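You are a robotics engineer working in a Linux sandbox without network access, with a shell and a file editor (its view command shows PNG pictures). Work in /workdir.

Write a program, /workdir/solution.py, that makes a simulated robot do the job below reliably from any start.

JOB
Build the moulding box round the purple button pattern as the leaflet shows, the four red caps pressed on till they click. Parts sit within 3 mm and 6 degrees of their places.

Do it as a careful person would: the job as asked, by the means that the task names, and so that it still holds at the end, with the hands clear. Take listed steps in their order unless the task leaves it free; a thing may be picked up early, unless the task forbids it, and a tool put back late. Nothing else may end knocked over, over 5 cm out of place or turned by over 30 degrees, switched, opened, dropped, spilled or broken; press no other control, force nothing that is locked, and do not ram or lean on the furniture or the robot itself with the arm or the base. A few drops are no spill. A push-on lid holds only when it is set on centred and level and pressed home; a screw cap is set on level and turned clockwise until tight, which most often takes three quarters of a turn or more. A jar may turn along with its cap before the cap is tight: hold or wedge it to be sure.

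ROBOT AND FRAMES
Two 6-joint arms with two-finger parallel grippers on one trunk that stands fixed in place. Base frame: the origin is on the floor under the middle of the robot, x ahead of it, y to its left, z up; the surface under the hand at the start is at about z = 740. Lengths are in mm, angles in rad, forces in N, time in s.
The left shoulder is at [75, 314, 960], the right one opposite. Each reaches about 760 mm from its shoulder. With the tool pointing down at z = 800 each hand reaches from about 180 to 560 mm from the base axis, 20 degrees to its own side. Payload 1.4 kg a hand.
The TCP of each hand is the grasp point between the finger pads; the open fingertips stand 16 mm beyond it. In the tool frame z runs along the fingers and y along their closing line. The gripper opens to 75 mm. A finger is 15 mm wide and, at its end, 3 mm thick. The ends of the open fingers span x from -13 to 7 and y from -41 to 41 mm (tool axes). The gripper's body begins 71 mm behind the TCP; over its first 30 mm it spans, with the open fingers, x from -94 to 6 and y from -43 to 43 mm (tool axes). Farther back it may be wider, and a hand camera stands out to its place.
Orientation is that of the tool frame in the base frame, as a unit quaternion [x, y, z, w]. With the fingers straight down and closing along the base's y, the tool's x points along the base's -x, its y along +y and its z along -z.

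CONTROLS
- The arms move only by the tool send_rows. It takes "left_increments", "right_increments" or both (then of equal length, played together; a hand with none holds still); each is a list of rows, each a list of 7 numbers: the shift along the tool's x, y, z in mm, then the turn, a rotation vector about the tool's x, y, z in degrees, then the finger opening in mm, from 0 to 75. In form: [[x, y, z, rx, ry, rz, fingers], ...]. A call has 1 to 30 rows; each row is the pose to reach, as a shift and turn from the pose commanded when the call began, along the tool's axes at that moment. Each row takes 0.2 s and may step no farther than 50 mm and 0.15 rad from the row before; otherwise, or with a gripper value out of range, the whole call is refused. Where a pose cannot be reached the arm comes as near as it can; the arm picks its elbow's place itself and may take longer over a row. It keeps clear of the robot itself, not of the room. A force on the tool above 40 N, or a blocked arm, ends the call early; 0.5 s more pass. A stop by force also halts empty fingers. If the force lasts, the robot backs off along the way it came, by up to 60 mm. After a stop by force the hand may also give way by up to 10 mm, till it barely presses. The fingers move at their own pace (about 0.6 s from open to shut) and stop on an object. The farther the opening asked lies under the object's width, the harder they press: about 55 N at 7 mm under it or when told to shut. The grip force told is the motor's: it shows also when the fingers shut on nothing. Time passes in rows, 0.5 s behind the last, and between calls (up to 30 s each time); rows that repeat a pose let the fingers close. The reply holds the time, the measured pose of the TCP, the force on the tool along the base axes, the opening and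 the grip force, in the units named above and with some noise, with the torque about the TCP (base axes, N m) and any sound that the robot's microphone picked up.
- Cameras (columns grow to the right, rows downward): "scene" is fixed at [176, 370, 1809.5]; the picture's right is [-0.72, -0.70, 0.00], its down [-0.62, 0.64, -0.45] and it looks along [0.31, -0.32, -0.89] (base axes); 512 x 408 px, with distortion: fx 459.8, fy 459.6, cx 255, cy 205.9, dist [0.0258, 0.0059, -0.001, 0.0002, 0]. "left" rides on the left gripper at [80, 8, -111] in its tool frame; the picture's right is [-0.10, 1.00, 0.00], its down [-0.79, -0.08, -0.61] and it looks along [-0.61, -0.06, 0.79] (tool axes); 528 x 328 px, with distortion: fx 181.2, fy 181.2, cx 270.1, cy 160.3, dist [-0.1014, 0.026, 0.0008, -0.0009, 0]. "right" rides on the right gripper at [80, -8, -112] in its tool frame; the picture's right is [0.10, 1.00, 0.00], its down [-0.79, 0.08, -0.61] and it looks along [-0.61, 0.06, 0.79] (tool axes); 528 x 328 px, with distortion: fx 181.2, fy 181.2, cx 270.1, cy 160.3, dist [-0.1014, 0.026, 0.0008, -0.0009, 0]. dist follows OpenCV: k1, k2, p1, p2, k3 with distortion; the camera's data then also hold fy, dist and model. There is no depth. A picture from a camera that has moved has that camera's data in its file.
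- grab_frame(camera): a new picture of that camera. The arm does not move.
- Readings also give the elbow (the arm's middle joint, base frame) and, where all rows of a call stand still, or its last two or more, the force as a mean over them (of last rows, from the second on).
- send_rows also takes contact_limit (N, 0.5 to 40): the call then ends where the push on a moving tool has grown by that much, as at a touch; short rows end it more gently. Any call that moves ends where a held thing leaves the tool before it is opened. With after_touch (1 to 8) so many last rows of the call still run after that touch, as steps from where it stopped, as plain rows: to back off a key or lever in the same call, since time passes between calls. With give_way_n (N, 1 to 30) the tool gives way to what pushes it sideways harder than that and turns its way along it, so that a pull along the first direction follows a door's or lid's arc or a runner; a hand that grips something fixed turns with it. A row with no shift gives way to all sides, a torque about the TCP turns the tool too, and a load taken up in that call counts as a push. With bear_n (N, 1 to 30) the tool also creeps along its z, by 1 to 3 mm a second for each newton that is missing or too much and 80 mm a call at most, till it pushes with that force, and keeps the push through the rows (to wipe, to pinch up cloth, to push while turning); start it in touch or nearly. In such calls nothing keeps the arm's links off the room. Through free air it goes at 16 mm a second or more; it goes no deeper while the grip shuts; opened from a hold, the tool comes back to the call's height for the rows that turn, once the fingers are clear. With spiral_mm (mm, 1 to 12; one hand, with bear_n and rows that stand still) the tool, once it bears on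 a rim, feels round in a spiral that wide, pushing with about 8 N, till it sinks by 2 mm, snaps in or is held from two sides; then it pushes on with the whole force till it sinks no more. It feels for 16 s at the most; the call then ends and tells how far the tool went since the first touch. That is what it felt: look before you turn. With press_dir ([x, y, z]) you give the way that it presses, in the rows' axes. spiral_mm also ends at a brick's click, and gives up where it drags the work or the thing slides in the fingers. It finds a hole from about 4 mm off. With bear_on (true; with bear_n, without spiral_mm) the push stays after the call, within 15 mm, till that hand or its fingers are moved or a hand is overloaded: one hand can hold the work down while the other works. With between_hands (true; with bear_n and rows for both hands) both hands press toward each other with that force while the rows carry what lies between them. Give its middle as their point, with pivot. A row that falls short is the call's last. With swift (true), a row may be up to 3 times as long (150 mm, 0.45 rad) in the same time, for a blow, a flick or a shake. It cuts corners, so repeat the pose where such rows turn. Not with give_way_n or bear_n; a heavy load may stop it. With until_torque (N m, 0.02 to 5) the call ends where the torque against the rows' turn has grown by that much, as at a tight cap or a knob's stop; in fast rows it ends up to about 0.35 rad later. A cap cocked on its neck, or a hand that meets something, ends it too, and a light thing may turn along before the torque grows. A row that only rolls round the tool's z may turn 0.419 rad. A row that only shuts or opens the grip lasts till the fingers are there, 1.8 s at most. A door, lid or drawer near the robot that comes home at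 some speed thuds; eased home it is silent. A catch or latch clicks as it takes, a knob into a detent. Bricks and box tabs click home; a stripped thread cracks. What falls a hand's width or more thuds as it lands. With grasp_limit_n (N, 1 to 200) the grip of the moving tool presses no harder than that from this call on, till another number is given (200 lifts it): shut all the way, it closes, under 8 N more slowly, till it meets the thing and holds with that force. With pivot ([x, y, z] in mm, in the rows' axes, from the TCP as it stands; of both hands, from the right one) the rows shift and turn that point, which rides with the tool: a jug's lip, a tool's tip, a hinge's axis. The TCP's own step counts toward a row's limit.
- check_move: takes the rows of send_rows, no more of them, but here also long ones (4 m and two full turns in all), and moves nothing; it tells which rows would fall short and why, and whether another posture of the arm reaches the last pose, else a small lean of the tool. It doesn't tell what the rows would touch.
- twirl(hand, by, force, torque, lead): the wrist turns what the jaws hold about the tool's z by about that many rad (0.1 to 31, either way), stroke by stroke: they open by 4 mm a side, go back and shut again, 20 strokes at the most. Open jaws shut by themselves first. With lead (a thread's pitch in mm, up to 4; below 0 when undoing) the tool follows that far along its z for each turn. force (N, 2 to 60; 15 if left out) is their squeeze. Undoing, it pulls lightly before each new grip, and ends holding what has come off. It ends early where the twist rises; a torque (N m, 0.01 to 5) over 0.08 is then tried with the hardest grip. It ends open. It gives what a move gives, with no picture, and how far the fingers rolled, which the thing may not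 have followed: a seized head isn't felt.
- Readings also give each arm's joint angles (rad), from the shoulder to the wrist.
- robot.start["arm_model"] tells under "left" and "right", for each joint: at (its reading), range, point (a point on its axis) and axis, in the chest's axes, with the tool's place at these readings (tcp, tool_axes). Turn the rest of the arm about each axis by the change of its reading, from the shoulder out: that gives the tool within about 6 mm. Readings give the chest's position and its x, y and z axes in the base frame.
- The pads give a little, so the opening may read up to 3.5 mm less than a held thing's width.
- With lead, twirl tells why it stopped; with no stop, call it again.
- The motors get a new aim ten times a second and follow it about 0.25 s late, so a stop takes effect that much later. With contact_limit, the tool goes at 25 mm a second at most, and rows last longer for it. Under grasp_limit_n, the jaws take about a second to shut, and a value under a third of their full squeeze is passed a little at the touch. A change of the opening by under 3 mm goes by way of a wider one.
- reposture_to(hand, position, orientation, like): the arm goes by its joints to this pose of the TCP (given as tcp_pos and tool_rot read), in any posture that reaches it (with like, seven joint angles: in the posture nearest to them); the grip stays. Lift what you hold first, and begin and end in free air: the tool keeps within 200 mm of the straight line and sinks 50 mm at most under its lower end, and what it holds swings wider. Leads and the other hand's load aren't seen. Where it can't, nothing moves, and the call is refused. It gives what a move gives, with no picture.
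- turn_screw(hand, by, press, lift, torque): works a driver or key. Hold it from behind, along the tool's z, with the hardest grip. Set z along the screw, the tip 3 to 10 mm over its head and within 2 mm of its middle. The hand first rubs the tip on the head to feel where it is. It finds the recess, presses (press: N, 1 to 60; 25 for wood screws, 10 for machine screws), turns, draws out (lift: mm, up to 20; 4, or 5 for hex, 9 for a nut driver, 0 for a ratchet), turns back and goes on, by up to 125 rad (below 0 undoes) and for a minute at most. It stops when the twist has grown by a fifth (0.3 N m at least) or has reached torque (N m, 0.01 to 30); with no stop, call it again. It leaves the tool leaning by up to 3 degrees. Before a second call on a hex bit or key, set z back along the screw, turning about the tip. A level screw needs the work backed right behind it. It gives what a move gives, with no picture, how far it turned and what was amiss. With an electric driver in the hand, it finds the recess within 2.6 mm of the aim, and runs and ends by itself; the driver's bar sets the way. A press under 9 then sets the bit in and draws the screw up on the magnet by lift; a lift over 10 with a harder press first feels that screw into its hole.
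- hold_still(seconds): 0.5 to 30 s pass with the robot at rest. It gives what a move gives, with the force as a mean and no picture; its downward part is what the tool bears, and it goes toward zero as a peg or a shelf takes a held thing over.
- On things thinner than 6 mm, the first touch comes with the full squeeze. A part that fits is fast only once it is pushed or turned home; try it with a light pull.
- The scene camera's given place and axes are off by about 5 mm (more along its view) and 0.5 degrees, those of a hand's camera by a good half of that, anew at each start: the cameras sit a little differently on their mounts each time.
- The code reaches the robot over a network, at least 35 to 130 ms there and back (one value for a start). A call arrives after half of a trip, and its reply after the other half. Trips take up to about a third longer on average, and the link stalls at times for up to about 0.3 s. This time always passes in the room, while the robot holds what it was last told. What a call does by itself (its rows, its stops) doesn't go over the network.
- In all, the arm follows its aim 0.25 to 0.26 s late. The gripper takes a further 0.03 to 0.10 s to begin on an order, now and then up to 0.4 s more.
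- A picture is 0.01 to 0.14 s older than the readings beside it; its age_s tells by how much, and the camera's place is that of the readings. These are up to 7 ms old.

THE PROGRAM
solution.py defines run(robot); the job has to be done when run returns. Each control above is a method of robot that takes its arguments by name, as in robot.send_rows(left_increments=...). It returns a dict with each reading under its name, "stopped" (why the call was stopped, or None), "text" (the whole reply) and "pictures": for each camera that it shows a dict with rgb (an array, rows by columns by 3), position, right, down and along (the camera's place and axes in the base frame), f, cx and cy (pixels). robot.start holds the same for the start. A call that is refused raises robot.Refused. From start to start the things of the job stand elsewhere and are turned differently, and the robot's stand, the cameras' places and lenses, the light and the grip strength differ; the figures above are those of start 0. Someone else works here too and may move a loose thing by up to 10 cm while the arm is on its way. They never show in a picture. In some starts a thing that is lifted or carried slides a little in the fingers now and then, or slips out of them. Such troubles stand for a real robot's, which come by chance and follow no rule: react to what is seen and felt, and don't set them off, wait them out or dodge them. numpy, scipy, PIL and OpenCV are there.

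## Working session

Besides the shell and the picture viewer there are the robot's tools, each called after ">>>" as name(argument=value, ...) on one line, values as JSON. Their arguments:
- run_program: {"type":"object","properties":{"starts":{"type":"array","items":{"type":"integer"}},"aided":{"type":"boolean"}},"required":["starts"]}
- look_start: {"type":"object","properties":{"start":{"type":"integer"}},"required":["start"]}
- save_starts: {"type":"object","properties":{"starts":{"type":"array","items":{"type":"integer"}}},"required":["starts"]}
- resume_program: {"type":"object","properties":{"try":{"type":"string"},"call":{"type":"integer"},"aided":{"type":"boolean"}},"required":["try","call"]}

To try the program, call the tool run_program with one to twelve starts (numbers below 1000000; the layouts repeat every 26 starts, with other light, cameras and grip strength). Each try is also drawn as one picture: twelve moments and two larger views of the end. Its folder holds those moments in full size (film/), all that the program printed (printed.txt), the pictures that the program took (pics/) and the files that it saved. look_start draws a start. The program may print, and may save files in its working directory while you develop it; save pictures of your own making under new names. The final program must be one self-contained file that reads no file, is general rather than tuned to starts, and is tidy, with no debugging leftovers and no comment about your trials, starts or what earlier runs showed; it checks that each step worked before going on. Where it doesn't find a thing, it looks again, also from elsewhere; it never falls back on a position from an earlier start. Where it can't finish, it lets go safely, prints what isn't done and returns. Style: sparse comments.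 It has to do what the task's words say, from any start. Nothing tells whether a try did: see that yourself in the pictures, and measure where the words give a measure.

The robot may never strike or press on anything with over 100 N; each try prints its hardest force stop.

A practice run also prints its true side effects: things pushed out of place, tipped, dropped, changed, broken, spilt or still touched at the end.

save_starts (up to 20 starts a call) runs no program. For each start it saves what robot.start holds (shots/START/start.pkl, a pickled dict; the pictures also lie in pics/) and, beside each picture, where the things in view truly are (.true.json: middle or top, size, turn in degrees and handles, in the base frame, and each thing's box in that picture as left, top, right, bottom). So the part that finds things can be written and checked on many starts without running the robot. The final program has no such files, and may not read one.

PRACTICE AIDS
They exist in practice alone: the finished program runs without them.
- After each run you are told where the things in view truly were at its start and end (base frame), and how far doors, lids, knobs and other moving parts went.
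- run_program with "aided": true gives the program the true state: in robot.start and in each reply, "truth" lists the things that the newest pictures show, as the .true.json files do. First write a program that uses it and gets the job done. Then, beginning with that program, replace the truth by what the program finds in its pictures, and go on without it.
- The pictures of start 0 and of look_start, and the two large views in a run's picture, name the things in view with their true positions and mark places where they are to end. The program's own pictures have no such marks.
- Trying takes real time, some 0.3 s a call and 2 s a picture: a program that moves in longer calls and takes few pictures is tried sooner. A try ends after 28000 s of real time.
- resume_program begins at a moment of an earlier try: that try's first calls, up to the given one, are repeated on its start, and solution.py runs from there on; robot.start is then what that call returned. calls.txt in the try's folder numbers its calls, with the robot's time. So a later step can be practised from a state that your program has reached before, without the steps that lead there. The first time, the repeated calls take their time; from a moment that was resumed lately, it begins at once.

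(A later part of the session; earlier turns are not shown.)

```bash
cd /workdir; cat src/6_arm.py src/7_cell.py
```

```text
# ---------------------------------------------------------------- the arms

FLEX = np.array([0, 1.1, 1.1, 7, 7, 7]) / 1000
LAGS = np.array([[-7, -9, -19, -21, -17, -15], [7, 14, 13, 21, 17, 15]]) / 1000
GIVE = 1 / np.array([80, 80, 80, 10, 10, 10]) + FLEX
LINK = Shape([box((-50, 50), (-55, 55), (-45, 300), "finger", marked=False)])
WRIST = Shape([box((-110, 10), (-50, 50), (-290, -170), "finger", marked=False)] + HAND_CAMERA)


class Calibration:
    """Kalman filter for where an arm's camera truly is at given joint readings."""

    def __init__(self, kin, stand, lens):
        self.kin, self.stand, self.lens = kin, stand, lens
        self.offset, self.sag, self.local = np.zeros(6), FLEX.copy(), np.zeros(6)
        self.play = np.array([-3, -2, -0.5, -1, -2, -1]) / 1000
        self.drift = spread_of(0.5, 0.1).diagonal()
        joints = np.r_[[10, 15, 20, 45, 25, 40], FLEX * 300, [0.8] * 6] / 1000
        self.spread = np.diag(np.r_[spread_of(10, 0.8).diagonal(), spread_of(3, 0.3).diagonal(), joints ** 2, self.drift])
        self.seen_at = np.zeros(6)

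    @property
    def usual(self):
        """The joints' errors under a usual load."""
        return self.offset + self.sag * [0, 7.5, 4.2, 0.4, 0, 0]

    def memory(self, q):
        return math.exp(-norm(q - self.seen_at) ** 2 / 0.3 ** 2)

    def angles(self, q, way):
        return q + self.offset + self.sag * self.kin.loads(q) + self.play * way

    def camera(self, q, way):
        return nudged(self.stand @ self.kin.pose(self.angles(q, way)) @ self.lens, self.local * self.memory(q))

    def expect(self, q, way):
        """The camera's pose with its covariance, as the prior for a new picture."""
        keep = self.memory(q)
        self.local, self.seen_at = self.local * keep, q
        self.spread[-6:] *= keep
        self.spread[:, -6:] *= keep
        self.spread[-6:, -6:] += np.diag(self.drift) * (1.04 - keep ** 2)
        self.spread[:6, :6] += spread_of((0.08, 0.08, 0), (0, 0, 0.005))
        pose = self.camera(q, way)
        T, points, axes = self.kin.chain(self.angles(q, way))
        T, points, axes = self.stand @ T, apply(self.stand, points), axes @ self.stand[:3, :3].T
        J = np.vstack([np.cross(axes, pose[:3, 3] - points).T, axes.T])
        rigid = [np.block([[np.eye(3), skew(at - pose[:3, 3])], [np.zeros((3, 3)), np.eye(3)]])
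                 for at in (points[0], T[:3, 3])]
        self.design = np.hstack([rigid[0], rigid[1] @ twice(T[:3, :3]), J, J * self.kin.loads(q), J * way, np.eye(6)])
        return pose, self.design @ self.spread @ self.design.T

    def update(self, nudge, spread):
        prior = self.design @ self.spread @ self.design.T
        gain = np.linalg.solve(prior, self.design @ self.spread).T
        self.spread -= gain @ (prior - spread) @ gain.T
        stand, lens, offset, sag, play, local = (gain @ nudge).reshape(6, 6)
        self.stand = pivoted(apply(self.stand, self.kin.base), stand) @ self.stand
        self.lens = pivoted(np.zeros(3), lens) @ self.lens
        self.offset, self.sag = self.offset + offset, self.sag + sag
        self.play, self.local = self.play + play, self.local + local


class Trouble(Exception):
    pass


class Dropped(Exception):
    pass


class Arm:
    """One arm, moved joint by joint with its friction allowed for. Poses are true ones, in the base's frame."""

    def __init__(self, robot, side):
        self.robot, self.side, self.reply = robot, side, robot.start
        self.kin = Kinematics(robot.start["arm_model"][side], robot.start["chest position"])
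        self.q = self.kin.joints_of(robot.start, side)
        self.command, self.synced, self.way = self.q.copy(), False, np.zeros(6)
        self.kicks = np.array([[-3, -5, -1, -15, -10, -6], [3, 5, 1, 15, 10, 6]]) / 1000
        self.width, self.snapped, self.barred = 75.0, False, []
        self.read_mount = inverse(self.kin.pose(self.q)) @ Picture(robot.start["pictures"][side]).read
        self.mount, self.mount_spread = self.read_mount.copy(), spread_of(3, 0.3)
        self.calibration = Calibration(self.kin, np.eye(4), self.read_mount.copy())
        self.balance = np.ones(3)
        self.held, self.in_hand, self.anchor, self.held_width = None, None, None, 0.0

    @property
    def opening(self):
        return self.reply[self.side + "_width"]

    def grips(self, width):
        return width - 4.5 < self.opening < width + 1.5

    def tool(self, q=None):
        return self.calibration.camera(self.q if q is None else q, self.way) @ inverse(self.mount)

    def rough_joints(self, poses, least_bend=0.0):
        c = self.calibration
        return self.kin.solve(inverse(c.stand) @ poses @ self.mount @ inverse(c.lens), least_bend) - c.usual

    def joints(self, pose):
        """The readings at which the tool has this pose, or comes nearest to it."""
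        q, c = self.rough_joints(pose, 0.2), self.calibration
        for _ in range(2):
            error = gap(self.tool(q), c.stand @ self.kin.pose(q + c.usual) @ c.lens @ inverse(self.mount))
            q = self.rough_joints(nudged(pose, -error), 0.2)
        return np.clip(q, self.kin.low + 0.05, self.kin.high - 0.05)

    def bodies(self, links=False):
        """The hand as its own camera sees it, or the whole arm."""
        tool = self.tool()
        bodies = [Body(hand_shape(round(2 * self.opening)), tool)]
        if self.held:
            bodies.append(Body(self.held.kind.shape, tool @ self.in_hand))
        if links:
            joints = apply(self.calibration.stand, self.kin.chain(self.q)[1])
            bodies += [Body(LINK, frame(a, swing(Z, b - a))) for a, b in zip(joints[1:3], joints[2:4])]
            bodies.append(Body(WRIST, tool))
        return bodies

    def points(self, width=None):
        points = hand_points(round(max(self.opening, self.width) if width is None else width))[0]
        return np.vstack([points, apply(self.in_hand, self.held.kind.points)]) if self.held else points

    def lag(self, way, q=None):
        """How far the command must lead joints that go up (1) or down (-1), or hold still (0)."""
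        load = self.kin.loads(self.q if q is None else q)[1]
        band = LAGS + np.outer([-0.0033, 0.0018], np.eye(6)[1]) * load
        return band.mean(0) + way * (band[1] - band[0]) / 2

    def take(self, reply):
        before, self.reply, self.q = self.q, reply, self.kin.joints_of(reply, self.side)
        self.way = np.clip(self.way + (self.q - before) / 0.003, -1, 1)
        self.listen(reply)

    def listen(self, reply):
        self.snapped |= any(line.startswith("heard") and "snap" in line for line in reply["text"].splitlines())
        return reply

    def repose(self, q):
        """Go to a posture by its absolute pose; unlike plain rows, this leaves the commanded pose exactly known."""
        T = self.kin.pose(q)
        try:
            self.take(self.robot.reposture_to(hand=self.side, position=T[:3, 3].tolist(), like=np.insert(q, 2, 0).tolist(),
                                              orientation=Rotation.from_matrix(T[:3, :3]).as_quat().tolist()))
        except self.robot.Refused:
            return
        self.command, self.synced = (self.q.copy(), False) if self.reply["stopped"] else (q, True)

    def send(self, commands, width=None, gently=False):
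        """Play joint commands as rows. False if the robot cut them short."""
        self.width = self.width if width is None else float(np.clip(width, 0, 75))
        rows, done = [], True
        for a, b in zip([self.command, *commands], commands):
            step = gap(self.kin.pose(b), self.kin.pose(a))
            count = max(math.ceil(max(norm(step[:3]) / 44, norm(step[3:]) / 0.13)), 1)
            rows += list(np.linspace(a, b, count + 1)[1:])
        while rows and done:
            start, batch, rows = inverse(self.kin.pose(self.command)), rows[:30], rows[30:]
            steps = [start @ self.kin.pose(q) for q in batch]
            increments = [[*T[:3, 3].tolist(), *np.degrees(rotvec(T[:3, :3])).tolist(), self.width] for T in steps]
            self.take(self.robot.send_rows(**{self.side + "_increments": increments}, **({"give_way_n": 30} if gently else {})))
            done = not self.reply["stopped"] and "out of reach" not in self.reply["text"]
            self.command, self.synced = (batch[-1], self.synced) if done else (self.q.copy(), False)
        if not done:
            self.repose(self.q + self.lag(0))
        if self.held and self.opening < 2:
            raise Dropped
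        return done

    def follow(self, path, width=None, gently=False, rest=False):
        """Move along joint angles, each command leading by the friction of the way that its joint goes."""
        at, way, commands = self.q.copy(), np.zeros(6), []
        for q in path:
            step = q - at
            moving = (np.abs(step) > 0.003) | (step * way > 0)
            at, way = np.where(moving, q, at), np.where(moving, np.sign(step), way)
            commands.append(at + self.lag(way, at))
        done = self.send(commands + commands[-1:] + [at + self.lag(0, at)] * rest, width, gently)
        self.way = np.where(way != 0, way, self.way)
        return done

    def rest(self, width=None):
        """Take the drive out of the joints, so that nothing springs when the fingers open or shut."""
        self.send([self.q + self.lag(0)], gently=True)
        if width is not None:
            self.send([self.command], width)

    def kick(self, change):
        """Move joints by a few milliradians with short pulses past their friction."""
        q, wanted = self.q, np.abs(change) > 0.0008
        row, gain = (change > 0).astype(int), np.array([0.9, 0.8, 0.8, 0.55, 0.45, 0.5])
        pulse = np.where(wanted, q + self.lag(np.sign(change)) + self.kicks[row, range(6)] + change / gain, q + self.lag(0))
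        lead = [np.r_[pulse[:3], (q + self.lag(0))[3:]]] * int(wanted[:3].any())
        self.send(lead + [pulse, q + change + self.lag(0)], gently=True)
        short = np.clip((change - (self.q - q)) / gain, -0.006, 0.006)
        self.kicks[row, range(6)] += 0.25 * short * (wanted & (np.abs(change) < 0.012))
        note('kick', change * 1000, (self.q - q) * 1000)  #dbg

    def slopes(self, point):
        """How a point on the tool shifts, and the tool turns, with each joint."""
        stand = self.calibration.stand
        _, points, axes = self.kin.chain(self.calibration.angles(self.q, self.way))
        axes = axes @ stand[:3, :3].T
        return np.vstack([np.cross(axes, apply(self.tool(), point) - apply(stand, points)).T, axes.T])

    def errors(self, goal, point, tolerance, above=None):
        """How far the tool is from a pose in shares of the tolerance, and how each joint changes that.

        With above, the tool is to wait that much higher, where the shoulder alone can bring it to the pose.
        """
        J, error = self.slopes(point), gap(goal @ frame(point), self.tool() @ frame(point))
        scale = np.diag(1 / tolerance)
        if above is not None:
            arc = J[:, 1] / J[2, 1]
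            error, scale = error + arc * above, scale @ (np.eye(6) - np.outer(arc - np.eye(6)[2], np.eye(6)[2]))
        return scale @ error, scale @ J

    def settle(self, goal, point, tolerance, above=None, tries=8):
        """Bring the tool within the tolerance of a pose, with the wrist alone where that will do.

        Returns what is left of the error, in shares of the tolerance.
        """
        history = []
        while True:
            error, J = self.errors(goal, point, tolerance, above)
            note('settle', error * tolerance * [1, 1, 1, 57, 57, 57])  #dbg
            history.append(np.abs(error).max())
            blocked = len(history) > 3 and min(history[-3:]) > max(0.85 * history[-4], 5)
            if history[-1] < 1 or len(history) > tries or blocked:
                return history[-1]
            for joints in ([3, 4, 5], [2, 3, 4, 5], [1, 3, 4, 5], [0, 3, 4, 5], [1, 2, 3, 4, 5], range(6)):
                change, some = np.zeros(6), J[:, joints]
                change[joints] = np.linalg.solve(some.T @ some + np.eye(len(joints)) / 0.06 ** 2, some.T @ error)
                if np.abs(error - J @ change).max() < 0.7:
                    break
            if np.abs(change).max() > 0.022:
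                self.follow([self.q + change * share for share in (0.3, 0.55, 0.8, 1)], gently=True, rest=True)
            else:
                self.kick(change)

    def plunge(self, point, depth):
        """Let a point on the tool down by the shoulder alone, so that the other joints keep their aim."""
        step = np.eye(6)[1] * -depth / self.slopes(point)[2, 1]
        self.follow([self.q + step * share for share in (0.3, 0.55, 0.8, 1)], gently=True)

    def wiggle(self, point, drive):
        """Bear down by the shoulder while the wrist shakes off its friction, so that a chamfer can guide the part."""
        base = self.q + self.lag(np.eye(6)[1]) + np.eye(6)[1] * -drive / self.slopes(point)[2, 1]
        swing = np.array([0, 0, 0, 44, 35, 27]) / 1000
        signs = [(1, 1, 1), (-1, 1, -1), (-1, -1, 1), (1, -1, -1), (1, 1, -1), (1, -1, 1), (-1, -1, -1), (-1, 1, 1), (0, 0, 0)]
        self.send([base + swing * np.r_[0, 0, 0, s] for s in signs], gently=True)

    def lower(self, goal, beyond=0.0, pace=4.0):
        """Go straight down to a pose, and aim some millimetres beyond it."""
        heights = np.arange(-beyond, self.tool()[2, 3] - goal[2, 3] - pace / 2, pace)[::-1]
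        return self.follow([self.joints(shifted(goal, h * Z)) for h in heights if h > -beyond] +
                           [self.joints(shifted(goal, -beyond * Z))], gently=True)

    def slide(self, goal):
        """Go to a nearby pose in a straight line."""
        start, step = self.tool(), gap(goal, self.tool())
        shares = np.linspace(0, 1, 2 + int(norm(step[:3]) / 7))[1:]
        return self.follow([self.joints(nudged(start, step * share)) for share in shares], gently=True)

    def press(self, point, forces):
        """Push down at a point on the tool with these forces in turn."""
        q, give = self.q, GIVE * (self.slopes(point)[2] / -1000)
        push = [q + self.lag(np.sign(give) * np.minimum(np.abs(give) * force / 0.02, 1)) + give * force for force in forces]
        self.send(push + push[-1:])
        note('press', forces[-1], (self.q - q) * 1000, self.reply[self.side + '_contact_force'])  #dbg

    def column(self, pose, rise):
        """Joint angles from a pose straight up, in growing steps."""
        count = math.ceil(math.sqrt(rise / 1.6))
        return [self.joints(shifted(pose, rise * (k / count) ** 1.6 * Z)) for k in range(1, count + 1)]

    def travel(self, goal, ground, width=None):
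        """Go straight up, across at a height that clears everything, and straight down."""
        ends, points = (self.tool(), goal), self.points()
        if width is not None:
            points = np.vstack([points, self.points(width)])
        floors = [apply(T, points)[:, 2].min() for T in ends]
        sweep = np.linalg.norm(apply(ends[0], points) - apply(ends[1], points), axis=1).max()
        options = []
        for level in np.arange(max(min(floors), 90) if sweep > 90 else min(floors), max(*floors, 220) + 13, 12):
            rises = [max(level - floor, 0) for floor in floors]
            a, b = (self.joints(shifted(T, rise * Z)) for T, rise in zip(ends, rises))
            across = np.linspace(a, b, 2 + int(sweep / 20))
            room = ground.clearance(placed(np.array([self.tool(q) for q in across]), points)).min()
            options.append((-room + level / 100, rises, a, b))
            if room >= min(4 + sweep / 4, 22):
                options = options[-1:]
                break
        _, rises, a, b = min(options, key=lambda option: option[0])
        count = math.ceil(max(sweep / 32, np.abs(b - a).max() / 0.08, 1))
        across = [a + (b - a) * (1 - math.cos(math.pi * k / count)) / 2 for k in range(1, count + 1)]
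        down = self.column(goal, rises[1])[::-1][1:] + [self.joints(goal)]
        up = self.column(ends[0], rises[0])
        if not self.synced:
            if up:
                self.follow(up)
            self.repose(a + self.lag(0))
            up = []
        arrived = self.follow(up + across + down, width)
        if arrived:
            self.repose(self.command)
        return arrived

    def shoot(self):
        picture = Picture(self.listen(self.robot.grab_frame(camera=self.side))["pictures"][self.side], self.balance)
        self.q = self.kin.refine(self.q, picture.read @ inverse(self.read_mount))
        return picture

    def fit_fingers(self, picture, bodies):
        """Refine where the camera sits on the hand from the fingers' outline."""
        tool = self.tool()
        R, doubtful = twice(tool[:3, :3]), self.mount_spread[0, 0] > 1
        fingers, picture.robot = Body(picture.robot[0].shape, tool, True), []
        fit = Fit([(picture, [fingers], bodies)], tool[:3, 3], R @ self.mount_spread @ R.T, (4, 3, 2),
                  (NARROW,) * int(doubtful))
        if fit.quality > 0.6 and fit.count > 40:
            self.mount, self.mount_spread = inverse(fit.motion @ tool) @ picture.pose, R.T @ fit.spread @ R
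        picture.robot = self.bodies()


# ---------------------------------------------------------------- looking round

class Cell:
    """The robot at its bench."""

    SURVEY = {"left": [(-20, 40), (30, 245), (-150, 130), (-120, 310)],
              "right": [(-20, -40), (70, -290), (-150, -120), (-130, -330)]}

    def __init__(self, robot):
        self.robot, self.bench = robot, Bench()
        self.arms = [Arm(robot, side) for side in SIDES]
        self.scene_pose, self.scene_balance = None, np.ones(3)

    def other(self, arm):
        return self.arms[arm is self.arms[0]]

    def home(self, arm):
        """A posture beside the bench, out of the other arm's and the scene camera's way."""
        sign = 1 if arm.side == "left" else -1
        return arm.kin.solve(frame((215, sign * 520, 975), tool_down(sign * 35)))

    def park(self, arm):
        if norm(arm.q - self.home(arm)) > 0.15:
            arm.travel(arm.tool(self.home(arm)), self.bench.ground())
        arm.synced = False  # a stop of the other arm would reset this one's command too

    def move(self, arm, pose, width=None):
        self.park(self.other(arm))
        return arm.travel(pose, self.bench.ground(), width)

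    def overview(self):
        """A picture from the scene camera, fitted to the bench."""
        picture = Picture(self.robot.grab_frame(camera="scene")["pictures"]["scene"], self.scene_balance)
        if self.scene_pose is not None:
            picture.pose = self.scene_pose
            picture.robot = [body for arm in self.arms for body in arm.bodies(True)]
        return picture

    def orient(self):
        """Find the base in the scene camera's picture, else in the hands'."""
        for arm in self.arms:
            arm.follow(np.linspace(arm.q, self.home(arm), 10)[1:])
            arm.repose(self.home(arm))
        scene = self.overview()
        for picture in itertools.chain([scene], map(self.glance, self.arms)):
            picture.pose = inverse(find_base(picture)) @ picture.read
            swivel = np.r_[np.cross(Z, picture.pose[:3, 3]), Z] * 0.05
            spread = spread_of((10, 10, 6), 0.5 if picture is scene else 4) + np.outer(swivel, swivel)
            fit = self.bench.register(picture, spread)
            if fit.quality > 0.45:
                picture.pose = inverse(fit.motion) @ picture.pose
                break
        else:
            raise Trouble("the base was not found")
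        stand = picture.pose @ inverse(picture.read)
        for arm in self.arms:
            arm.calibration.stand = stand.copy()
        self.scene_pose = scene.pose = stand @ scene.read
        self.scene_balance = self.bench.white_balance(scene, self.scene_balance)

    def glance(self, arm):
        """A hand camera's picture of the bench from high up, before anything is known."""
        sign = 1 if arm.side == "left" else -1
        arm.follow(np.linspace(arm.q, arm.kin.solve(frame((400, sign * 190, 1030), tool_down(-sign * 15, 30))), 16)[1:])
        return arm.shoot()

    def look(self, arm, touching=False):
        """A picture from the hand, fitted to the bench. With the hand free it also improves the arm's calibration."""
        picture = arm.shoot()
        picture.pose, spread = arm.calibration.expect(arm.q, arm.way)
        picture.robot = arm.bodies()
        over_base = (np.abs(arm.tool()[:3, 3]) < (90, 105, 180)).all()
        fit = self.bench.register(picture, spread + touching * spread_of(1.2, 0.5), over_base)
        picture.fitted = fit.quality > 0.55 and fit.count > 30
        if not picture.fitted:
            note('  unfitted', fit.quality, fit.count)  #dbg
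            fit = self.bench.register(picture, spread + spread_of(4, 1.5))
            picture.fitted = fit.quality > 0.65 and fit.count > 50
            arm.calibration.spread[-6:, -6:] += spread_of(4, 1.5) * (picture.fitted and not touching)
        if picture.fitted:
            correction = inverse(fit.motion)
            if not touching:
                arm.calibration.update(gap(correction @ picture.pose, picture.pose), fit.spread)
            picture.pose, picture.robot = correction @ picture.pose, [body.moved(correction) for body in picture.robot]
            arm.balance = self.bench.white_balance(picture, arm.balance)
            picture.rebalance(arm.balance)
        picture.tool = picture.pose @ inverse(arm.mount)
        note('look', arm.side, 'q', fit.quality, fit.count, deg(fit.nudge), 'sd', deg(np.sqrt(fit.spread.diagonal()))); keep(picture, arm, self.bench)  #dbg
        return picture

    def vantage(self, arm, target, distance, part, unlike):
        """A pose from which the hand's camera sees the target past the fingers, and not as some earlier pictures did."""
        ground, shoulder = self.bench.ground(), apply(arm.calibration.stand, arm.kin.base)
        choices = np.array(list(itertools.product(range(-60, 61, 20), range(-10, 51, 10), (1, 1.25, 1.6))))
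        sight = unit([-0.33, 0, 0.94])
        poses = np.array([frame(target, tool_down(heading(target - shoulder) + off, lean))
                          @ frame(-arm.mount[:3, 3] - sight * distance * far) for off, lean, far in choices])
        slack = arm.kin.slack(arm.rough_joints(poses))
        points = placed(poses, arm.points())
        room = ground.clearance(points).min(1)
        cost = np.abs(choices - [0, 10, 1]) @ [0.01, 0.02, 2] + np.maximum(0.3 - slack, 0) * 10 + (24 - room) / 4
        cost += 100 * ((slack < 0.12) | (room < 12) | (apply(inverse(arm.calibration.stand), points)[..., 0].min(1) < 120))
        eyes = (poses @ arm.mount)[:, :3, 3]
        line = target + (eyes - target)[:, None] * np.linspace(0.05, 0.6, 40)[:, None]
        cost += 5 * (self.bench.ground(part).clearance(line).min(1) < 2)
        for picture in unlike:
            cost += 4 * np.maximum(unit(eyes - target) @ unit(picture.pose[:3, 3] - target) - 0.8, 0) / 0.2
        return poses[cost.argmin()] if cost.min() < 100 else None

    def view(self, arm, target, distance, part=None, width=None, unlike=()):
        """A fitted picture of a place, or None."""
        pose = self.vantage(arm, np.array(target, float), distance, part, unlike)
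        if pose is None:
            return None
        self.move(arm, pose, width)
        picture = self.look(arm)
        return picture if picture.fitted else None

    def survey(self):
        """Calibrate both arms and find the loose parts."""
        pictures = []
        for arm in self.arms:
            for target, width in zip(self.SURVEY[arm.side], (75, 40, 8, 24)):
                picture = self.view(arm, (*target, 10), 300, width=width)
                if picture:
                    arm.fit_fingers(picture, self.bench.bodies())
                    pictures.append(picture)
        self.park(self.arms[1])
        walls = self.bench.standing()
        self.bench.discover(pictures + [self.overview()])
        for wall in walls:
            self.bench.identify(wall, [wall.pose], pictures)

    def nearest_first(self, place):
        return sorted(self.arms, key=lambda arm: norm(apply(arm.calibration.stand, arm.kin.base) - place))

    def study(self, part):
        """Look closely at a part from two sides, to learn how it lies."""
        pictures, distance = [], 150 + part.kind.radius
        note('STUDY', part.kind.name, part.middle)  #dbg
        for arm, farther in itertools.product(self.nearest_first(part.middle), (0, 0, 70)):
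            if len(pictures) < 2:
                pictures += filter(None, [self.view(arm, part.middle, distance + farther, part, 75, pictures)])
        if pictures:
            self.bench.reconsider(part, pictures)
        part.sure = part.pose is not None

    def views(self, place=None):
        """Pictures of a place, then of the whole bench from above and from ever nearer."""
        for arm in () if place is None else self.nearest_first(place):
            yield self.view(arm, np.r_[place[:2] + RNG.normal(size=2) * 8, 10], 200, width=75)
        for arm in self.arms:
            self.park(arm)
        yield self.overview()
        for distance, arm in itertools.product((280, 220, 180), self.arms):
            for target in self.SURVEY[arm.side]:
                yield self.view(arm, np.r_[target + RNG.normal(size=2) * 40, 10], distance, width=75)

    def search(self, part, place=None):
        """Look for a missing part until it shows."""
        for picture in filter(None, self.views(place)):
            self.bench.discover([picture])
            if part.pose is not None:
                return
```

```bash
cd /workdir; cat src/1_geom.py src/2_shapes.py src/3_kit.py
```

```text
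import collections
import functools
import itertools
import math

import cv2
import numpy as np
from scipy.spatial import ConvexHull
from scipy.spatial.transform import Rotation

X, Y, Z = np.eye(3)
SIDES = ("left", "right")


# ---------------------------------------------------------------- frames

def norm(v):
    return float(np.linalg.norm(v))


def unit(v):
    v = np.asarray(v, float)
    return v / np.maximum(np.linalg.norm(v, axis=-1, keepdims=True), 1e-12)


def rotation(vec):
    return cv2.Rodrigues(np.asarray(vec, float).reshape(3, 1))[0]


def rotvec(R):
    return Rotation.from_matrix(R).as_rotvec()


def turn(axis, degrees):
    return rotation(unit(axis) * math.radians(degrees))


def frame(p=(0, 0, 0), R=None):
    T = np.eye(4)
    T[:3, 3] = p
    if R is not None:
        T[:3, :3] = R
    return T


def inverse(T):
    return frame(-T[:3, :3].T @ T[:3, 3], T[:3, :3].T)


def apply(T, points):
    return np.asarray(points, float) @ T[:3, :3].T + T[:3, 3]


def shifted(T, offset):
    return frame(T[:3, 3] + offset, T[:3, :3])


def nudged(T, d):
    """T shifted by d[:3] and turned by d[3:] about its own origin, in the parent's axes."""
    return frame(T[:3, 3] + d[:3], rotation(d[3:]) @ T[:3, :3])


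def gap(T, start):
    """The nudge that takes start to T."""
    return np.r_[T[:3, 3] - start[:3, 3], rotvec(T[:3, :3] @ start[:3, :3].T)]


def pivoted(about, d):
    """The motion that shifts a point by d[:3] and turns all else about it by d[3:]."""
    return frame(about + d[:3], rotation(d[3:])) @ frame(-np.asarray(about))


def spread_of(shift, degrees):
    """Covariance of a nudge from its standard deviations."""
    return np.diag(np.r_[np.ones(3) * shift, np.ones(3) * np.radians(degrees)] ** 2)


def twice(R):
    return np.kron(np.eye(2), R)


def skew(v):
    return np.array([[0, -v[2], v[1]], [v[2], 0, -v[0]], [-v[1], v[0], 0.0]])


def angle(a, b):
    return math.degrees(math.acos(np.clip(unit(a) @ unit(b), -1, 1)))


def wrap(degrees):
    return (degrees + 180) % 360 - 180


def heading(v):
    return math.degrees(math.atan2(v[1], v[0]))


def swing(a, b):
    """The shortest rotation that takes direction a to direction b."""
    axis = np.cross(a, b)
    if norm(axis) < 1e-9:
        axis = np.cross(a, X if abs(unit(a)[0]) < 0.9 else Y)
    return turn(axis, angle(a, b))


def tool_down(azimuth, lean=0.0, roll=0.0):
    """Fingers down, spun by roll, then leant so that their tips point out along the azimuth."""
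    return turn(Z, azimuth) @ turn(Y, -lean) @ turn(Z, roll) @ np.diag([-1.0, 1.0, -1.0])


# ---------------------------------------------------------------- kinematics

class Kinematics:
    """Closed-form model of one arm: yaw, three pitches, wrist yaw and roll."""

    JOINTS = [0, 1, 3, 4, 5, 6]
    STRAIGHT = np.array([0, math.pi / 2, 0, 0, math.pi / 2, 0])

    def __init__(self, model, chest):
        T, points, axes = np.eye(4), [], []
        for j, q in zip(self.JOINTS, self.STRAIGHT):
            point, axis = np.add(model["point"][j], chest), unit(model["axis"][j])
            points.append(apply(T, point))
            axes.append(T[:3, :3] @ axis)
            R = rotation(axis * (q - model["at"][j]))
            T = T @ frame(point - R @ point, R)
        tcp = apply(T, np.add(model["tcp"], chest))
        self.low, self.high = np.array(model["range"])[self.JOINTS].T
        self.base = np.array([points[0][0], points[0][1], points[1][2]])
        self.offset = points[1][0] - points[0][0]
        self.upper = points[2][0] - points[1][0]
        fore = points[3] - points[2]
        self.fore, self.crook = math.hypot(fore[0], fore[2]), math.atan2(fore[2], fore[0])
        self.link = points[4][0] - points[3][0]
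        self.hand = np.array([points[3][2] - tcp[2], 0, tcp[0] - points[4][0]])
        self.signs = np.sign([axes[0][2], axes[4][2], axes[5][0]])

    def chain(self, q):
        """The tool's pose, and a point on each joint's axis with that axis."""
        yaw = self.signs[0] * q[0]
        out, across = np.array([math.cos(yaw), math.sin(yaw), 0]), np.array([-math.sin(yaw), math.cos(yaw), 0])
        pitch = q[1] - math.pi / 2 + np.array([0, q[2] - self.crook, q[2] + q[3]])
        links = np.cos(pitch)[:, None] * out - np.sin(pitch)[:, None] * Z
        shoulder = self.base + self.offset * out
        elbow, wrist, knuckle = shoulder + np.cumsum(links * [[self.upper], [self.fore], [self.link]], axis=0)
        up = math.sin(pitch[2]) * out + math.cos(pitch[2]) * Z
        side, roll = self.signs[1] * (q[4] - math.pi / 2), self.signs[2] * q[5]
        z = math.cos(side) * links[2] + math.sin(side) * across
        y = math.cos(side) * across - math.sin(side) * links[2]
        R = np.array([math.sin(roll) * y - math.cos(roll) * up, math.cos(roll) * y + math.sin(roll) * up, z]).T
        points = np.array([self.base, shoulder, elbow, wrist, knuckle, knuckle])
        axes = np.array([self.signs[0] * Z, across, across, across, self.signs[1] * up, self.signs[2] * z])
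        return frame(knuckle + R @ self.hand, R), points, axes

    def pose(self, q):
        return self.chain(q)[0]

    def jacobian(self, q):
        T, points, axes = self.chain(q)
        return np.vstack([np.cross(axes, T[:3, 3] - points).T, axes.T])

    def solve(self, T, least_bend=0.0):
        """Joint angles for one pose or a stack of poses; the arm stretches toward one too far."""
        R, x, z = T[..., :3, :3], T[..., :3, 0], T[..., :3, 2]
        knuckle = T[..., :3, 3] - R @ self.hand - self.base
        yaw = np.arctan2(knuckle[..., 1], knuckle[..., 0])
        out = np.stack([np.cos(yaw), np.sin(yaw), 0 * yaw], -1)
        across = np.stack([-np.sin(yaw), np.cos(yaw), 0 * yaw], -1)
        side = np.arcsin(np.clip((z * across).sum(-1), -1, 1))
        pitch = np.arctan2(-z[..., 2], (z * out).sum(-1))
        up = np.sin(pitch)[..., None] * out + np.cos(pitch)[..., None] * Z
        roll = np.arctan2((T[..., :3, 1] * up).sum(-1), -(x * up).sum(-1))
        r = np.hypot(knuckle[..., 0], knuckle[..., 1]) - self.offset - self.link * np.cos(pitch)
        drop = -knuckle[..., 2] - self.link * np.sin(pitch)
        cosine = (r * r + drop * drop - self.upper ** 2 - self.fore ** 2) / (2 * self.upper * self.fore)
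        bend = np.arccos(np.clip(cosine, -1, math.cos(least_bend)))
        upper = np.arctan2(drop, r) - np.arctan2(self.fore * np.sin(bend), self.upper + self.fore * np.cos(bend))
        elbow = bend + self.crook
        return np.stack([self.signs[0] * yaw, upper + math.pi / 2, elbow, pitch - upper - elbow,
                         self.signs[1] * side + math.pi / 2, self.signs[2] * roll], -1)

    def slack(self, q):
        """How far (rad) the posture is from the nearest joint limit or the stretched elbow."""
        room = np.minimum(q - self.low, self.high - q)
        room[..., 2] = np.minimum(room[..., 2], (q[..., 2] - self.crook) / 3)
        return room.min(-1)

    def loads(self, q):
        """Rough torques (N m) of the arm's own weight on its joints."""
        T, points, axes = self.chain(q)
        centres = np.vstack([(points[1:4] + points[2:5]) / 2, points[4] + 60 * T[:3, 2]])
        levers = (np.cross(centres - points[:, None], -Z) * axes[:, None]).sum(-1)
        return (levers * (np.arange(4) >= np.minimum(np.arange(6) - 1, 3)[:, None])) @ [0.012, 0.009, 0.004, 0.008]

    def refine(self, q, T):
        """Joint angles that agree both with rounded readings and with the pose read."""
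        weight = np.array([10.0] * 3 + [1200.0] * 3)
        J = self.jacobian(q) * weight[:, None]
        return q + np.linalg.solve(J.T @ J + np.eye(6) / 0.0006 ** 2, J.T @ (gap(T, self.pose(q)) * weight))

    def joints_of(self, reply, side):
        T = frame(reply[side + "_tcp_pos"], Rotation.from_quat(reply[side + "_tool_rot"]).as_matrix())
        return self.refine(np.array(reply[side + "_joint angles"])[self.JOINTS], T)


# ---------------------------------------------------------------- shapes

COLOURS = {
    "table": (158, 155, 149), "board": (170, 143, 115), "wood": (205, 165, 108), "plate": (235, 224, 206),
    "paper": (240, 229, 210), "post": (102, 101, 99), "steel": (145, 139, 130), "finger": (48, 46, 44),
    "red": (230, 72, 58), "green": (82, 160, 75), "yellow": (240, 200, 55), "blue": (95, 142, 188),
    "purple": (168, 124, 196), "grey": (120, 121, 121), "hole": (25, 25, 25),
}
STUFF = list(COLOURS)
PALETTE = np.array(list(COLOURS.values()), float)


class Solid:
    """The convex hull of some points. Only marked solids are matched against pictures."""

    def __init__(self, points, stuff, marked=True):
        hull = ConvexHull(points)
        points = np.asarray(points, float)
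        same = np.abs(hull.equations[:, None] - hull.equations).max(-1) < 1e-5
        first, face = np.unique(same.argmax(1), return_inverse=True)
        self.planes = hull.equations[first]
        self.corners = points[hull.vertices]
        edges = [(*np.delete(hull.simplices[i], k), face[i], face[n])
                 for i, row in enumerate(hull.neighbors) for k, n in enumerate(row) if face[i] < face[n]]
        edges = np.array(edges)
        self.ends, self.faces = points[edges[:, :2]], self.planes[edges[:, 2:]]
        self.stuff, self.marked = STUFF.index(stuff), marked
        self.centre = (self.corners.min(0) + self.corners.max(0)) / 2
        self.radius = np.linalg.norm(self.corners - self.centre, axis=1).max()

    def skin(self, spacing):
        """Points about evenly spread over the corners, edges and faces."""
        points = [self.corners]
        points += [np.linspace(a, b, math.ceil(norm(b - a) / spacing) + 1) for a, b in self.ends]
        grid = np.stack(np.meshgrid(*map(np.arange, self.corners.min(0), self.corners.max(0), [spacing] * 3)), -1)
        grid = grid.reshape(-1, 3)
        height = grid @ self.planes[:, :3].T + self.planes[:, 3]
        under = (height.max(1) < 0) & (height.max(1) > -spacing)
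        points.append((grid - height.max(1)[:, None] * self.planes[height.argmax(1), :3])[under])
        points = np.vstack(points)
        return points[np.sort(np.unique(np.round(points / (0.7 * spacing)), axis=0, return_index=True)[1])]


def box(x, y, z, stuff, bevel=0.0, marked=True):
    corners = np.array(list(itertools.product(x, y, z)), float)
    inward = np.sign(corners.mean(0) - corners) * bevel
    return Solid(np.vstack([corners + inward * (1 - axis) for axis in np.eye(3)]), stuff, marked)


def lathe(profile, stuff, at=(0, 0, 0), facets=24, marked=True):
    a = np.arange(facets) * 2 * math.pi / facets
    grow = 1 + (1 - math.cos(math.pi / facets)) * 2 / 3
    rings = [np.c_[r * grow * np.cos(a), r * grow * np.sin(a), z + 0 * a] for r, z in profile]
    return Solid(np.vstack(rings) + at, stuff, marked)


class Shape:
    """A rigid union of convex solids."""

    def __init__(self, solids):
        self.solids = solids
        self.centres = np.array([s.centre for s in solids])
        self.radii = np.array([s.radius for s in solids])
        self.stuffs = np.array([s.stuff for s in solids])
        self.corners = np.vstack([s.corners for s in solids])
        marked = [s for s in solids if s.marked]
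        self.ends = np.vstack([s.ends for s in marked] + [np.zeros((0, 2, 3))])
        self.faces = np.vstack([s.faces for s in marked] + [np.zeros((0, 2, 4))])
        self.owner = np.repeat([i for i, s in enumerate(solids) if s.marked], [len(s.ends) for s in marked]).astype(int)

    def cast(self, origin, rays):
        """Distance, solid and surface normal of each unit ray's first hit."""
        depth, which, normal = np.full(len(rays), np.inf), np.zeros(len(rays), int), np.zeros((len(rays), 3))
        offset = self.centres - origin
        along = rays @ offset.T
        near = ((offset ** 2).sum(1) - along ** 2 < self.radii ** 2) & (along > -self.radii)
        for k in np.flatnonzero(near.any(0)):
            rows, planes = np.flatnonzero(near[:, k]), self.solids[k].planes
            slope = rays[rows] @ planes[:, :3].T
            slope[np.abs(slope) < 1e-9] = 1e-9
            t = -(planes[:, :3] @ origin + planes[:, 3]) / slope
            entries = np.where(slope < 0, t, -np.inf)
            entry = entries.max(1)
            hit = (entry < np.where(slope > 0, t, np.inf).min(1)) & (entry > 0) & (entry < depth[rows])
            rows = rows[hit]
            depth[rows], which[rows], normal[rows] = entry[hit], k, planes[entries[hit].argmax(1), :3]
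        return depth, which, normal

    def outline(self, eye):
        """Edges that are silhouettes or sharp creases from this point of view."""
        front = self.faces[:, :, :3] @ eye + self.faces[:, :, 3] > 0
        sharp = (self.faces[:, 0, :3] * self.faces[:, 1, :3]).sum(1) < 0.5
        keep = (front[:, 0] != front[:, 1]) | (front[:, 0] & sharp)
        return self.ends[keep], self.owner[keep]

    def clearance(self, points, reach):
        """A lower bound on each point's distance from the shape; negative inside, reach at most."""
        result = np.full(len(points), float(reach))
        apart = (points ** 2).sum(1)[:, None] - 2 * points @ self.centres.T + (self.centres ** 2).sum(1)
        near = apart < (self.radii + reach) ** 2
        for k in np.flatnonzero(near.any(0)):
            rows, planes = np.flatnonzero(near[:, k]), self.solids[k].planes
            result[rows] = np.minimum(result[rows], (points[rows] @ planes[:, :3].T + planes[:, 3]).max(1))
        return result


class Body:
    def __init__(self, shape, pose=np.eye(4), marked=False):
        self.shape, self.pose, self.marked = shape, pose, marked

    def moved(self, motion):
        return Body(self.shape, motion @ self.pose, self.marked)


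class Ground:
    """A height map of the bench, in 1 mm cells."""

    CORNER, SIZE = np.array([-400, -640]), (780, 1240)
    MARGINS = (0, 2, 4, 7, 12, 22)

    def __init__(self, bodies, under=None):
        self.height = np.full(self.SIZE, TABLE, np.float32) if under is None else under.height.copy()
        for body in bodies:
            for solid in body.shape.solids:
                self.stamp(solid, body.pose)

    def stamp(self, solid, pose):
        corners = apply(pose, solid.corners)[:, :2] - self.CORNER
        low = np.clip(np.floor(corners.min(0)), 0, self.SIZE).astype(int)
        high = np.clip(np.ceil(corners.max(0)) + 1, 0, self.SIZE).astype(int)
        x, y = np.arange(low[0], high[0])[:, None] + self.CORNER[0], np.arange(low[1], high[1]) + self.CORNER[1]
        top, bottom = np.full(high - low, np.inf), np.full(high - low, -np.inf)
        for a, b, c, d in solid.planes @ inverse(pose):
            c = c if abs(c) > 1e-6 else 1e-6
            level = (0.01 - a * x - b * y - d) / c
            top, bottom = (np.minimum(top, level), bottom) if c > 0 else (top, np.maximum(bottom, level))
        cells = self.height[low[0]:high[0], low[1]:high[1]]
        np.maximum(cells, np.where(top >= bottom, top, TABLE), out=cells)

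    def grown(self):
        maps = [self.height]
        for step in np.diff(self.MARGINS):
            maps.append(cv2.dilate(maps[-1], cv2.getStructuringElement(cv2.MORPH_ELLIPSE, (2 * step + 1,) * 2)))
        return np.stack(maps, -1).reshape(-1, len(maps))

    def shrunk(self):
        return cv2.erode(self.height, np.ones((3, 3))).ravel()

    def cells(self, points):
        ij = np.clip((points[..., :2] - self.CORNER + 0.5).astype(int), 0, np.subtract(self.SIZE, 1))
        return ij[..., 0] * self.SIZE[1] + ij[..., 1]

    def clearance(self, points):
        """How far each point is from what stands on the bench, 24 mm at most."""
        above = points[..., 2:].astype(np.float32) - self.grown[self.cells(points)]
        return np.minimum(above, np.float32(self.MARGINS) * 1.05 + 0.9).max(-1)

    def lift(self, points):
        """How far each set of points must rise, or may sink, to rest on the bench."""
        return (self.shrunk[self.cells(points)] - points[..., 2]).max(-1)


def placed(poses, points):
    """The points as each of a stack of poses puts them."""
    return points @ np.swapaxes(poses[..., :3, :3], -1, -2) + poses[..., None, :3, 3]


# ---------------------------------------------------------------- the kit
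# All places are in the base's frame: its middle at board level, x toward the leaflet, y toward the wall racks.

BENCH_LEVEL, TABLE, PLATE, POCKET, POST, STUD, WALL, NOTCH = 748.5, -8.5, 20.0, 15.3, 68.0, 6.8, 47.5, 40.7
POSTS = [(52, 68), (52, -68), (-52, 68), (-52, -68)]
PEGS = [(0, 54), (0, -54)]
RACKS, RACK_Y, RAIL = {"short wall": (-90, -30), "notched wall": (30, 90)}, 245, 11.8
RAILS = [(-90, 34.8), (-30, 34.8), (30, 49.9), (90, 49.9)]
RELIEF = [[(-29, -11), (-29, 11), (-9, 0)]] + [[(x, -11), (x, 11), (x + 7, 11), (x + 7, -11)] for x in (8, 20)]
PINCH, TIP_CORNERS = np.array([0, 0, 9.0]), np.array([(5.7, 0, 15.3), (-6, 0, 15.3)])
QUARTERS = list(itertools.product((-1, 1), (-1, 1)))


def board_shape():
    solids = [box((-199.6, 329.1), (-369.3, 369.3), (TABLE, 0), "board"),
              box((-230, 700), (-800, 800), (-40, TABLE), "table", marked=False),
              box((27.1, 62.9), (-217.9, -182.1), (0, 25.9), "wood"),
              Solid([(x + d, y, z) for x, z in ((132.2, 6.2), (283.1, 268.4)) for y in (-209.7, 209.7) for d in (0, 2)],
                    "paper")]
    for s, t in QUARTERS:
        solids.append(box((s * 85.9, s * 95.4), (t * 75.8, t * 110.4), (0, 7.85), "wood"))
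        solids.append(box((s * 60.8, s * 95.4), (t * 100.8, t * 110.4), (0, 7.85), "wood"))
    for (x, half), s in itertools.product(RAILS, (-1, 1)):
        solids.append(box((x + s * 3.7, x + s * 11.3), (RACK_Y - half, RACK_Y + half), (0, RAIL), "wood"))
    return Shape(solids)


def base_shape():
    def peg(x, y, z):
        return lathe([(3, z), (3, z + STUD - 1.5), (1.8, z + STUD)], "steel", (x, y, 0), 8, marked=False)

    long, wide, half, slot = 99.87, 84.85, 11.87, 3.5
    solids = [box((-wide, wide), (-long, long), (0, POCKET), "plate")] + [peg(x, y, PLATE) for x, y in PEGS]
    for s in (-1, 1):
        solids.append(box((s * 27.8, s * wide), (-long, long), (0, PLATE), "plate"))
        solids.append(box((-wide, wide), (s * 40.8, s * long), (0, PLATE), "plate"))
    for x, y in POSTS:
        solids.append(peg(x, y, POST))
        for along_x, along_y in (((-4.9, half),) * 2, ((slot, half), (-half, half)), ((-half, half), (slot, half)),
                                 ((-half, -slot),) * 2):
            solids.append(box(x + np.sign(x) * np.array(along_x), y + np.sign(y) * np.array(along_y),
                              (PLATE, POST), "post"))
    return Shape(solids)


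def finger_solids(width):
    slices = [(15.3, 3.0, -6, -0.2), (-8.8, 7.0, -28.3, 0.7), (-50, 24, -60, 2.2), (-62, 27, -94, 2.2)]
    return [Solid([(x, s * (width / 2 + y), z) for z, outer, back, inner in slices[i:i + 2]
                   for x in (5.7, back) for y in (inner, outer)], "finger", marked=i < 2)
            for i in range(3) for s in (-1, 1)]


PALM = box((-94, 8), (-50, 50), (-170, -62), "finger", marked=False)
HAND_CAMERA = [box((66, 102), (-24, 24), (-134, -96), "finger", 8, False),
               box((8, 80), (-12, 12), (-165, -112), "finger", 4, False)]


@functools.lru_cache(None)
def hand_shape(half_millimetres):
    return Shape(finger_solids(half_millimetres / 2) + [PALM])


@functools.lru_cache(None)
def hand_points(width):
    """Points on the hand, with the room that each should keep."""
    spacings = [4, 4, 9, 9, 18, 18, 25, 12, 20]
    points = np.vstack([s.skin(d) for s, d in zip(finger_solids(width) + [PALM] + HAND_CAMERA, spacings)])
    return points, np.interp(-points[:, 2], [0, 60], [1.0, 5.0])


Grasps = collections.namedtuple("Grasps", "poses widths costs slants")


class Kind:
    """A sort of part. Its frame stands in the middle of its foot, with x along its length.

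    grips: (centre, closing axis, width, degrees that the jaws may be aslant, cost). A centre off the middle plane is
    for a wall that lies on that face, and tells where the fingertips' lowest corner goes.
    entry: the height from which it is let into its seat. lets: (height, roll, pitch, cost) at which it may be let go.
    """

    def __init__(self, name, solids, middle, spins, rests, grips, entry, lets):
        self.name, self.shape, self.middle = name, Shape(solids), np.array([0, 0, middle])
        self.grips, self.entry = grips, entry
        self.colour = STUFF[solids[0].stuff]
        self.radius = np.linalg.norm(self.shape.corners - self.middle, axis=1).max()
        self.round = spins > 2
        self.points = np.vstack([s.skin(min(6, self.radius / 4)) for s in solids if s.marked]
                                + [self.shape.corners] * (name in RACKS))
        self.spins = np.array([frame(R=turn(Z, a)) for a in np.arange(spins) * 360 / spins])
        self.rests = [np.eye(3)] + [turn(axis, degrees) for axis, degrees in rests]
        self.lets = np.unique(np.vstack([np.array([(0, 0, 0, 0)] + lets) * [1, s, s, 1] for s in (-1, 1)]), axis=0)

    def grasps(self):
        """The tool poses, in the part's frame, that the grips allow."""
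        rows = []
        for (centre, axis, width, slant, cost), lean, sign in itertools.product(self.grips, range(-180, 180, 6), (1, -1)):
            y, z, face = sign * axis, Y if axis[2] else -Z, np.sign(centre[1]) * Y
            R = turn(y, lean) @ np.array([np.cross(y, z), y, z]).T
            if face.any() and face @ R[:, 2] < 0.55:
                continue
            pose = frame(centre, R) @ frame(-TIP_CORNERS[np.argmax(TIP_CORNERS @ (face @ R))] if face.any() else -PINCH)
            points, room = hand_points(round(width + 6))
            if (self.shape.clearance(apply(pose, points), 8) > room).all():
                rows.append((pose, width, cost, slant))
        return Grasps(*map(np.array, zip(*rows)))


def kit():
    over, sides = (X, 180), [(X, 90), (X, -90)]
    relief = [Solid([(x, y, z) for x, y in ring for z in (16, 18)], "purple", False) for ring in RELIEF]
    thick, faces, ears = (-2.87, 2.87), (-1.3, 1.3), (-39.25, 39.25)
    wall_lets, pitches = [(8, 0, 0, 0.6), (16, 0, 0, 1), (16, 2, 0, 1.6), (24, 2, 0, 3)], [(0, 0, 5, 1), (0, 0, 10, 3)]
    kinds = [
        Kind("pattern", [box((-39.95, 39.95), (-26.95, 26.95), (0, 16), "purple", 0.7)] + relief, 8, 1, [over] + sides,
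             [((x, 0, z), Y, 54, 10, abs(x) / 30 + (z > 14) * 0.3) for x in (-24, -12, 0, 12, 24) for z in (14, 16)],
             PLATE - POCKET, [(0, 4, 0, 0.7), (0, 8, 0, 2), (0, 12, 0, 4)]),
        Kind("cone", [lathe([(7.87, 0), (7.87, 12.6), (5.25, 19.25), (4.4, 19.9)], "green")], 10, 36, [sides[0], over],
             [((x, 0, z), Y, 16, 12, cost)
              for x, z, cost in ((0, 8, 0.5), (0, 11, 0), (0, 13, 0.3), (0, 15, 1), (0, 17, 2), (3.5, 9, 2))],
             STUD, pitches + [(2.5, 0, 0, 1), (2.5, 0, 5, 2)]),
        Kind("notched wall", [box((-62.5, 62.5), thick, (0, NOTCH), "blue", 0.6)]
             + [box((s * 15.9, s * 62.5), thick, (0, WALL), "blue", 0.6) for s in (-1, 1)], 23, 2, sides + [over],
             [((x, 0, z), Y, 6, 18, abs(x) / 40 + (z > 30) * 0.2) for x in (-24, -12, 0, 12, 24) for z in (29, 36)]
             + [((x, 0, z), X, 46.5, 3, 1.2 + (z - 50) / 2) for x in ears for z in (48.7, 50, 50.7)]
             + [((x, y, z), X, 46.5, 2, z - 40) for x in ears for y in faces for z in (45, 46.7, 48.3)]
             + [((x, y, WALL / 2), Z, WALL, 2, 2) for x in (-30, 30) for y in faces],
             POST - PLATE, wall_lets),
        Kind("short wall", [box((-46.4, 46.4), thick, (0, WALL), "blue", 0.7)], 23.7, 2, [sides[0], (Y, 90)],
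             [((x, 0, z), Y, 6, 18, abs(x) / 40 + (z - 36) / 20) for x in range(-30, 31, 10) for z in (36, 43)]
             + [((x, y, WALL / 2), Z, WALL, 2, 2) for x in (-30, -10, 10, 30) for y in faces],
             POST - PLATE, wall_lets),
        Kind("cap", [lathe([(13.8, 0), (13.8, 12.9), (12.8, 13.9)], "red")], 7, 36, [over, sides[0]],
             [((0, 0, z), Y, 28, 12, cost) for z, cost in ((3, 1), (7, 0.6), (11, 0), (12.5, 0.4))], STUD, pitches),
        Kind("bridge", [box((-66.2, 66.2), (-15, 15), (4, 20.4), "grey")]
             + [box((s * 57.1, s * 66.2), (-15, 15), (0, 20.4), "grey") for s in (-1, 1)]
             + [lathe([(6.8, 3.9), (6.8, 20.5)], "hole", facets=16)], 12, 2, sides + [over],
             [((x, 0, z), Y, 30, 24, abs(x) / 30 + (z - 14) / 10) for x in (-30, -15, 0, 15, 30) for z in (14, 18)],
             WALL - NOTCH, [(0, 5, 0, 1), (0, 10, 0, 3)]),
        Kind("pin", [lathe([(3.95, 0), (5.75, 3), (5.75, 51)], "yellow", facets=16),
                     lathe([(5.75, 50.5), (12.7, 58.2), (12.7, 70.8), (12, 71.5)], "yellow")], 52, 36, [sides[0], over],
             [((0, 0, z), Y, 26, 12, cost) for z, cost in ((66, 0), (68, 0.3))], 45, [(10, 0, 0, 0.5), (20, 0, 0, 1)]),
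    ]
    return {kind.name: kind for kind in kinds}


BOARD, BASE, KINDS = board_shape(), base_shape(), kit()
```

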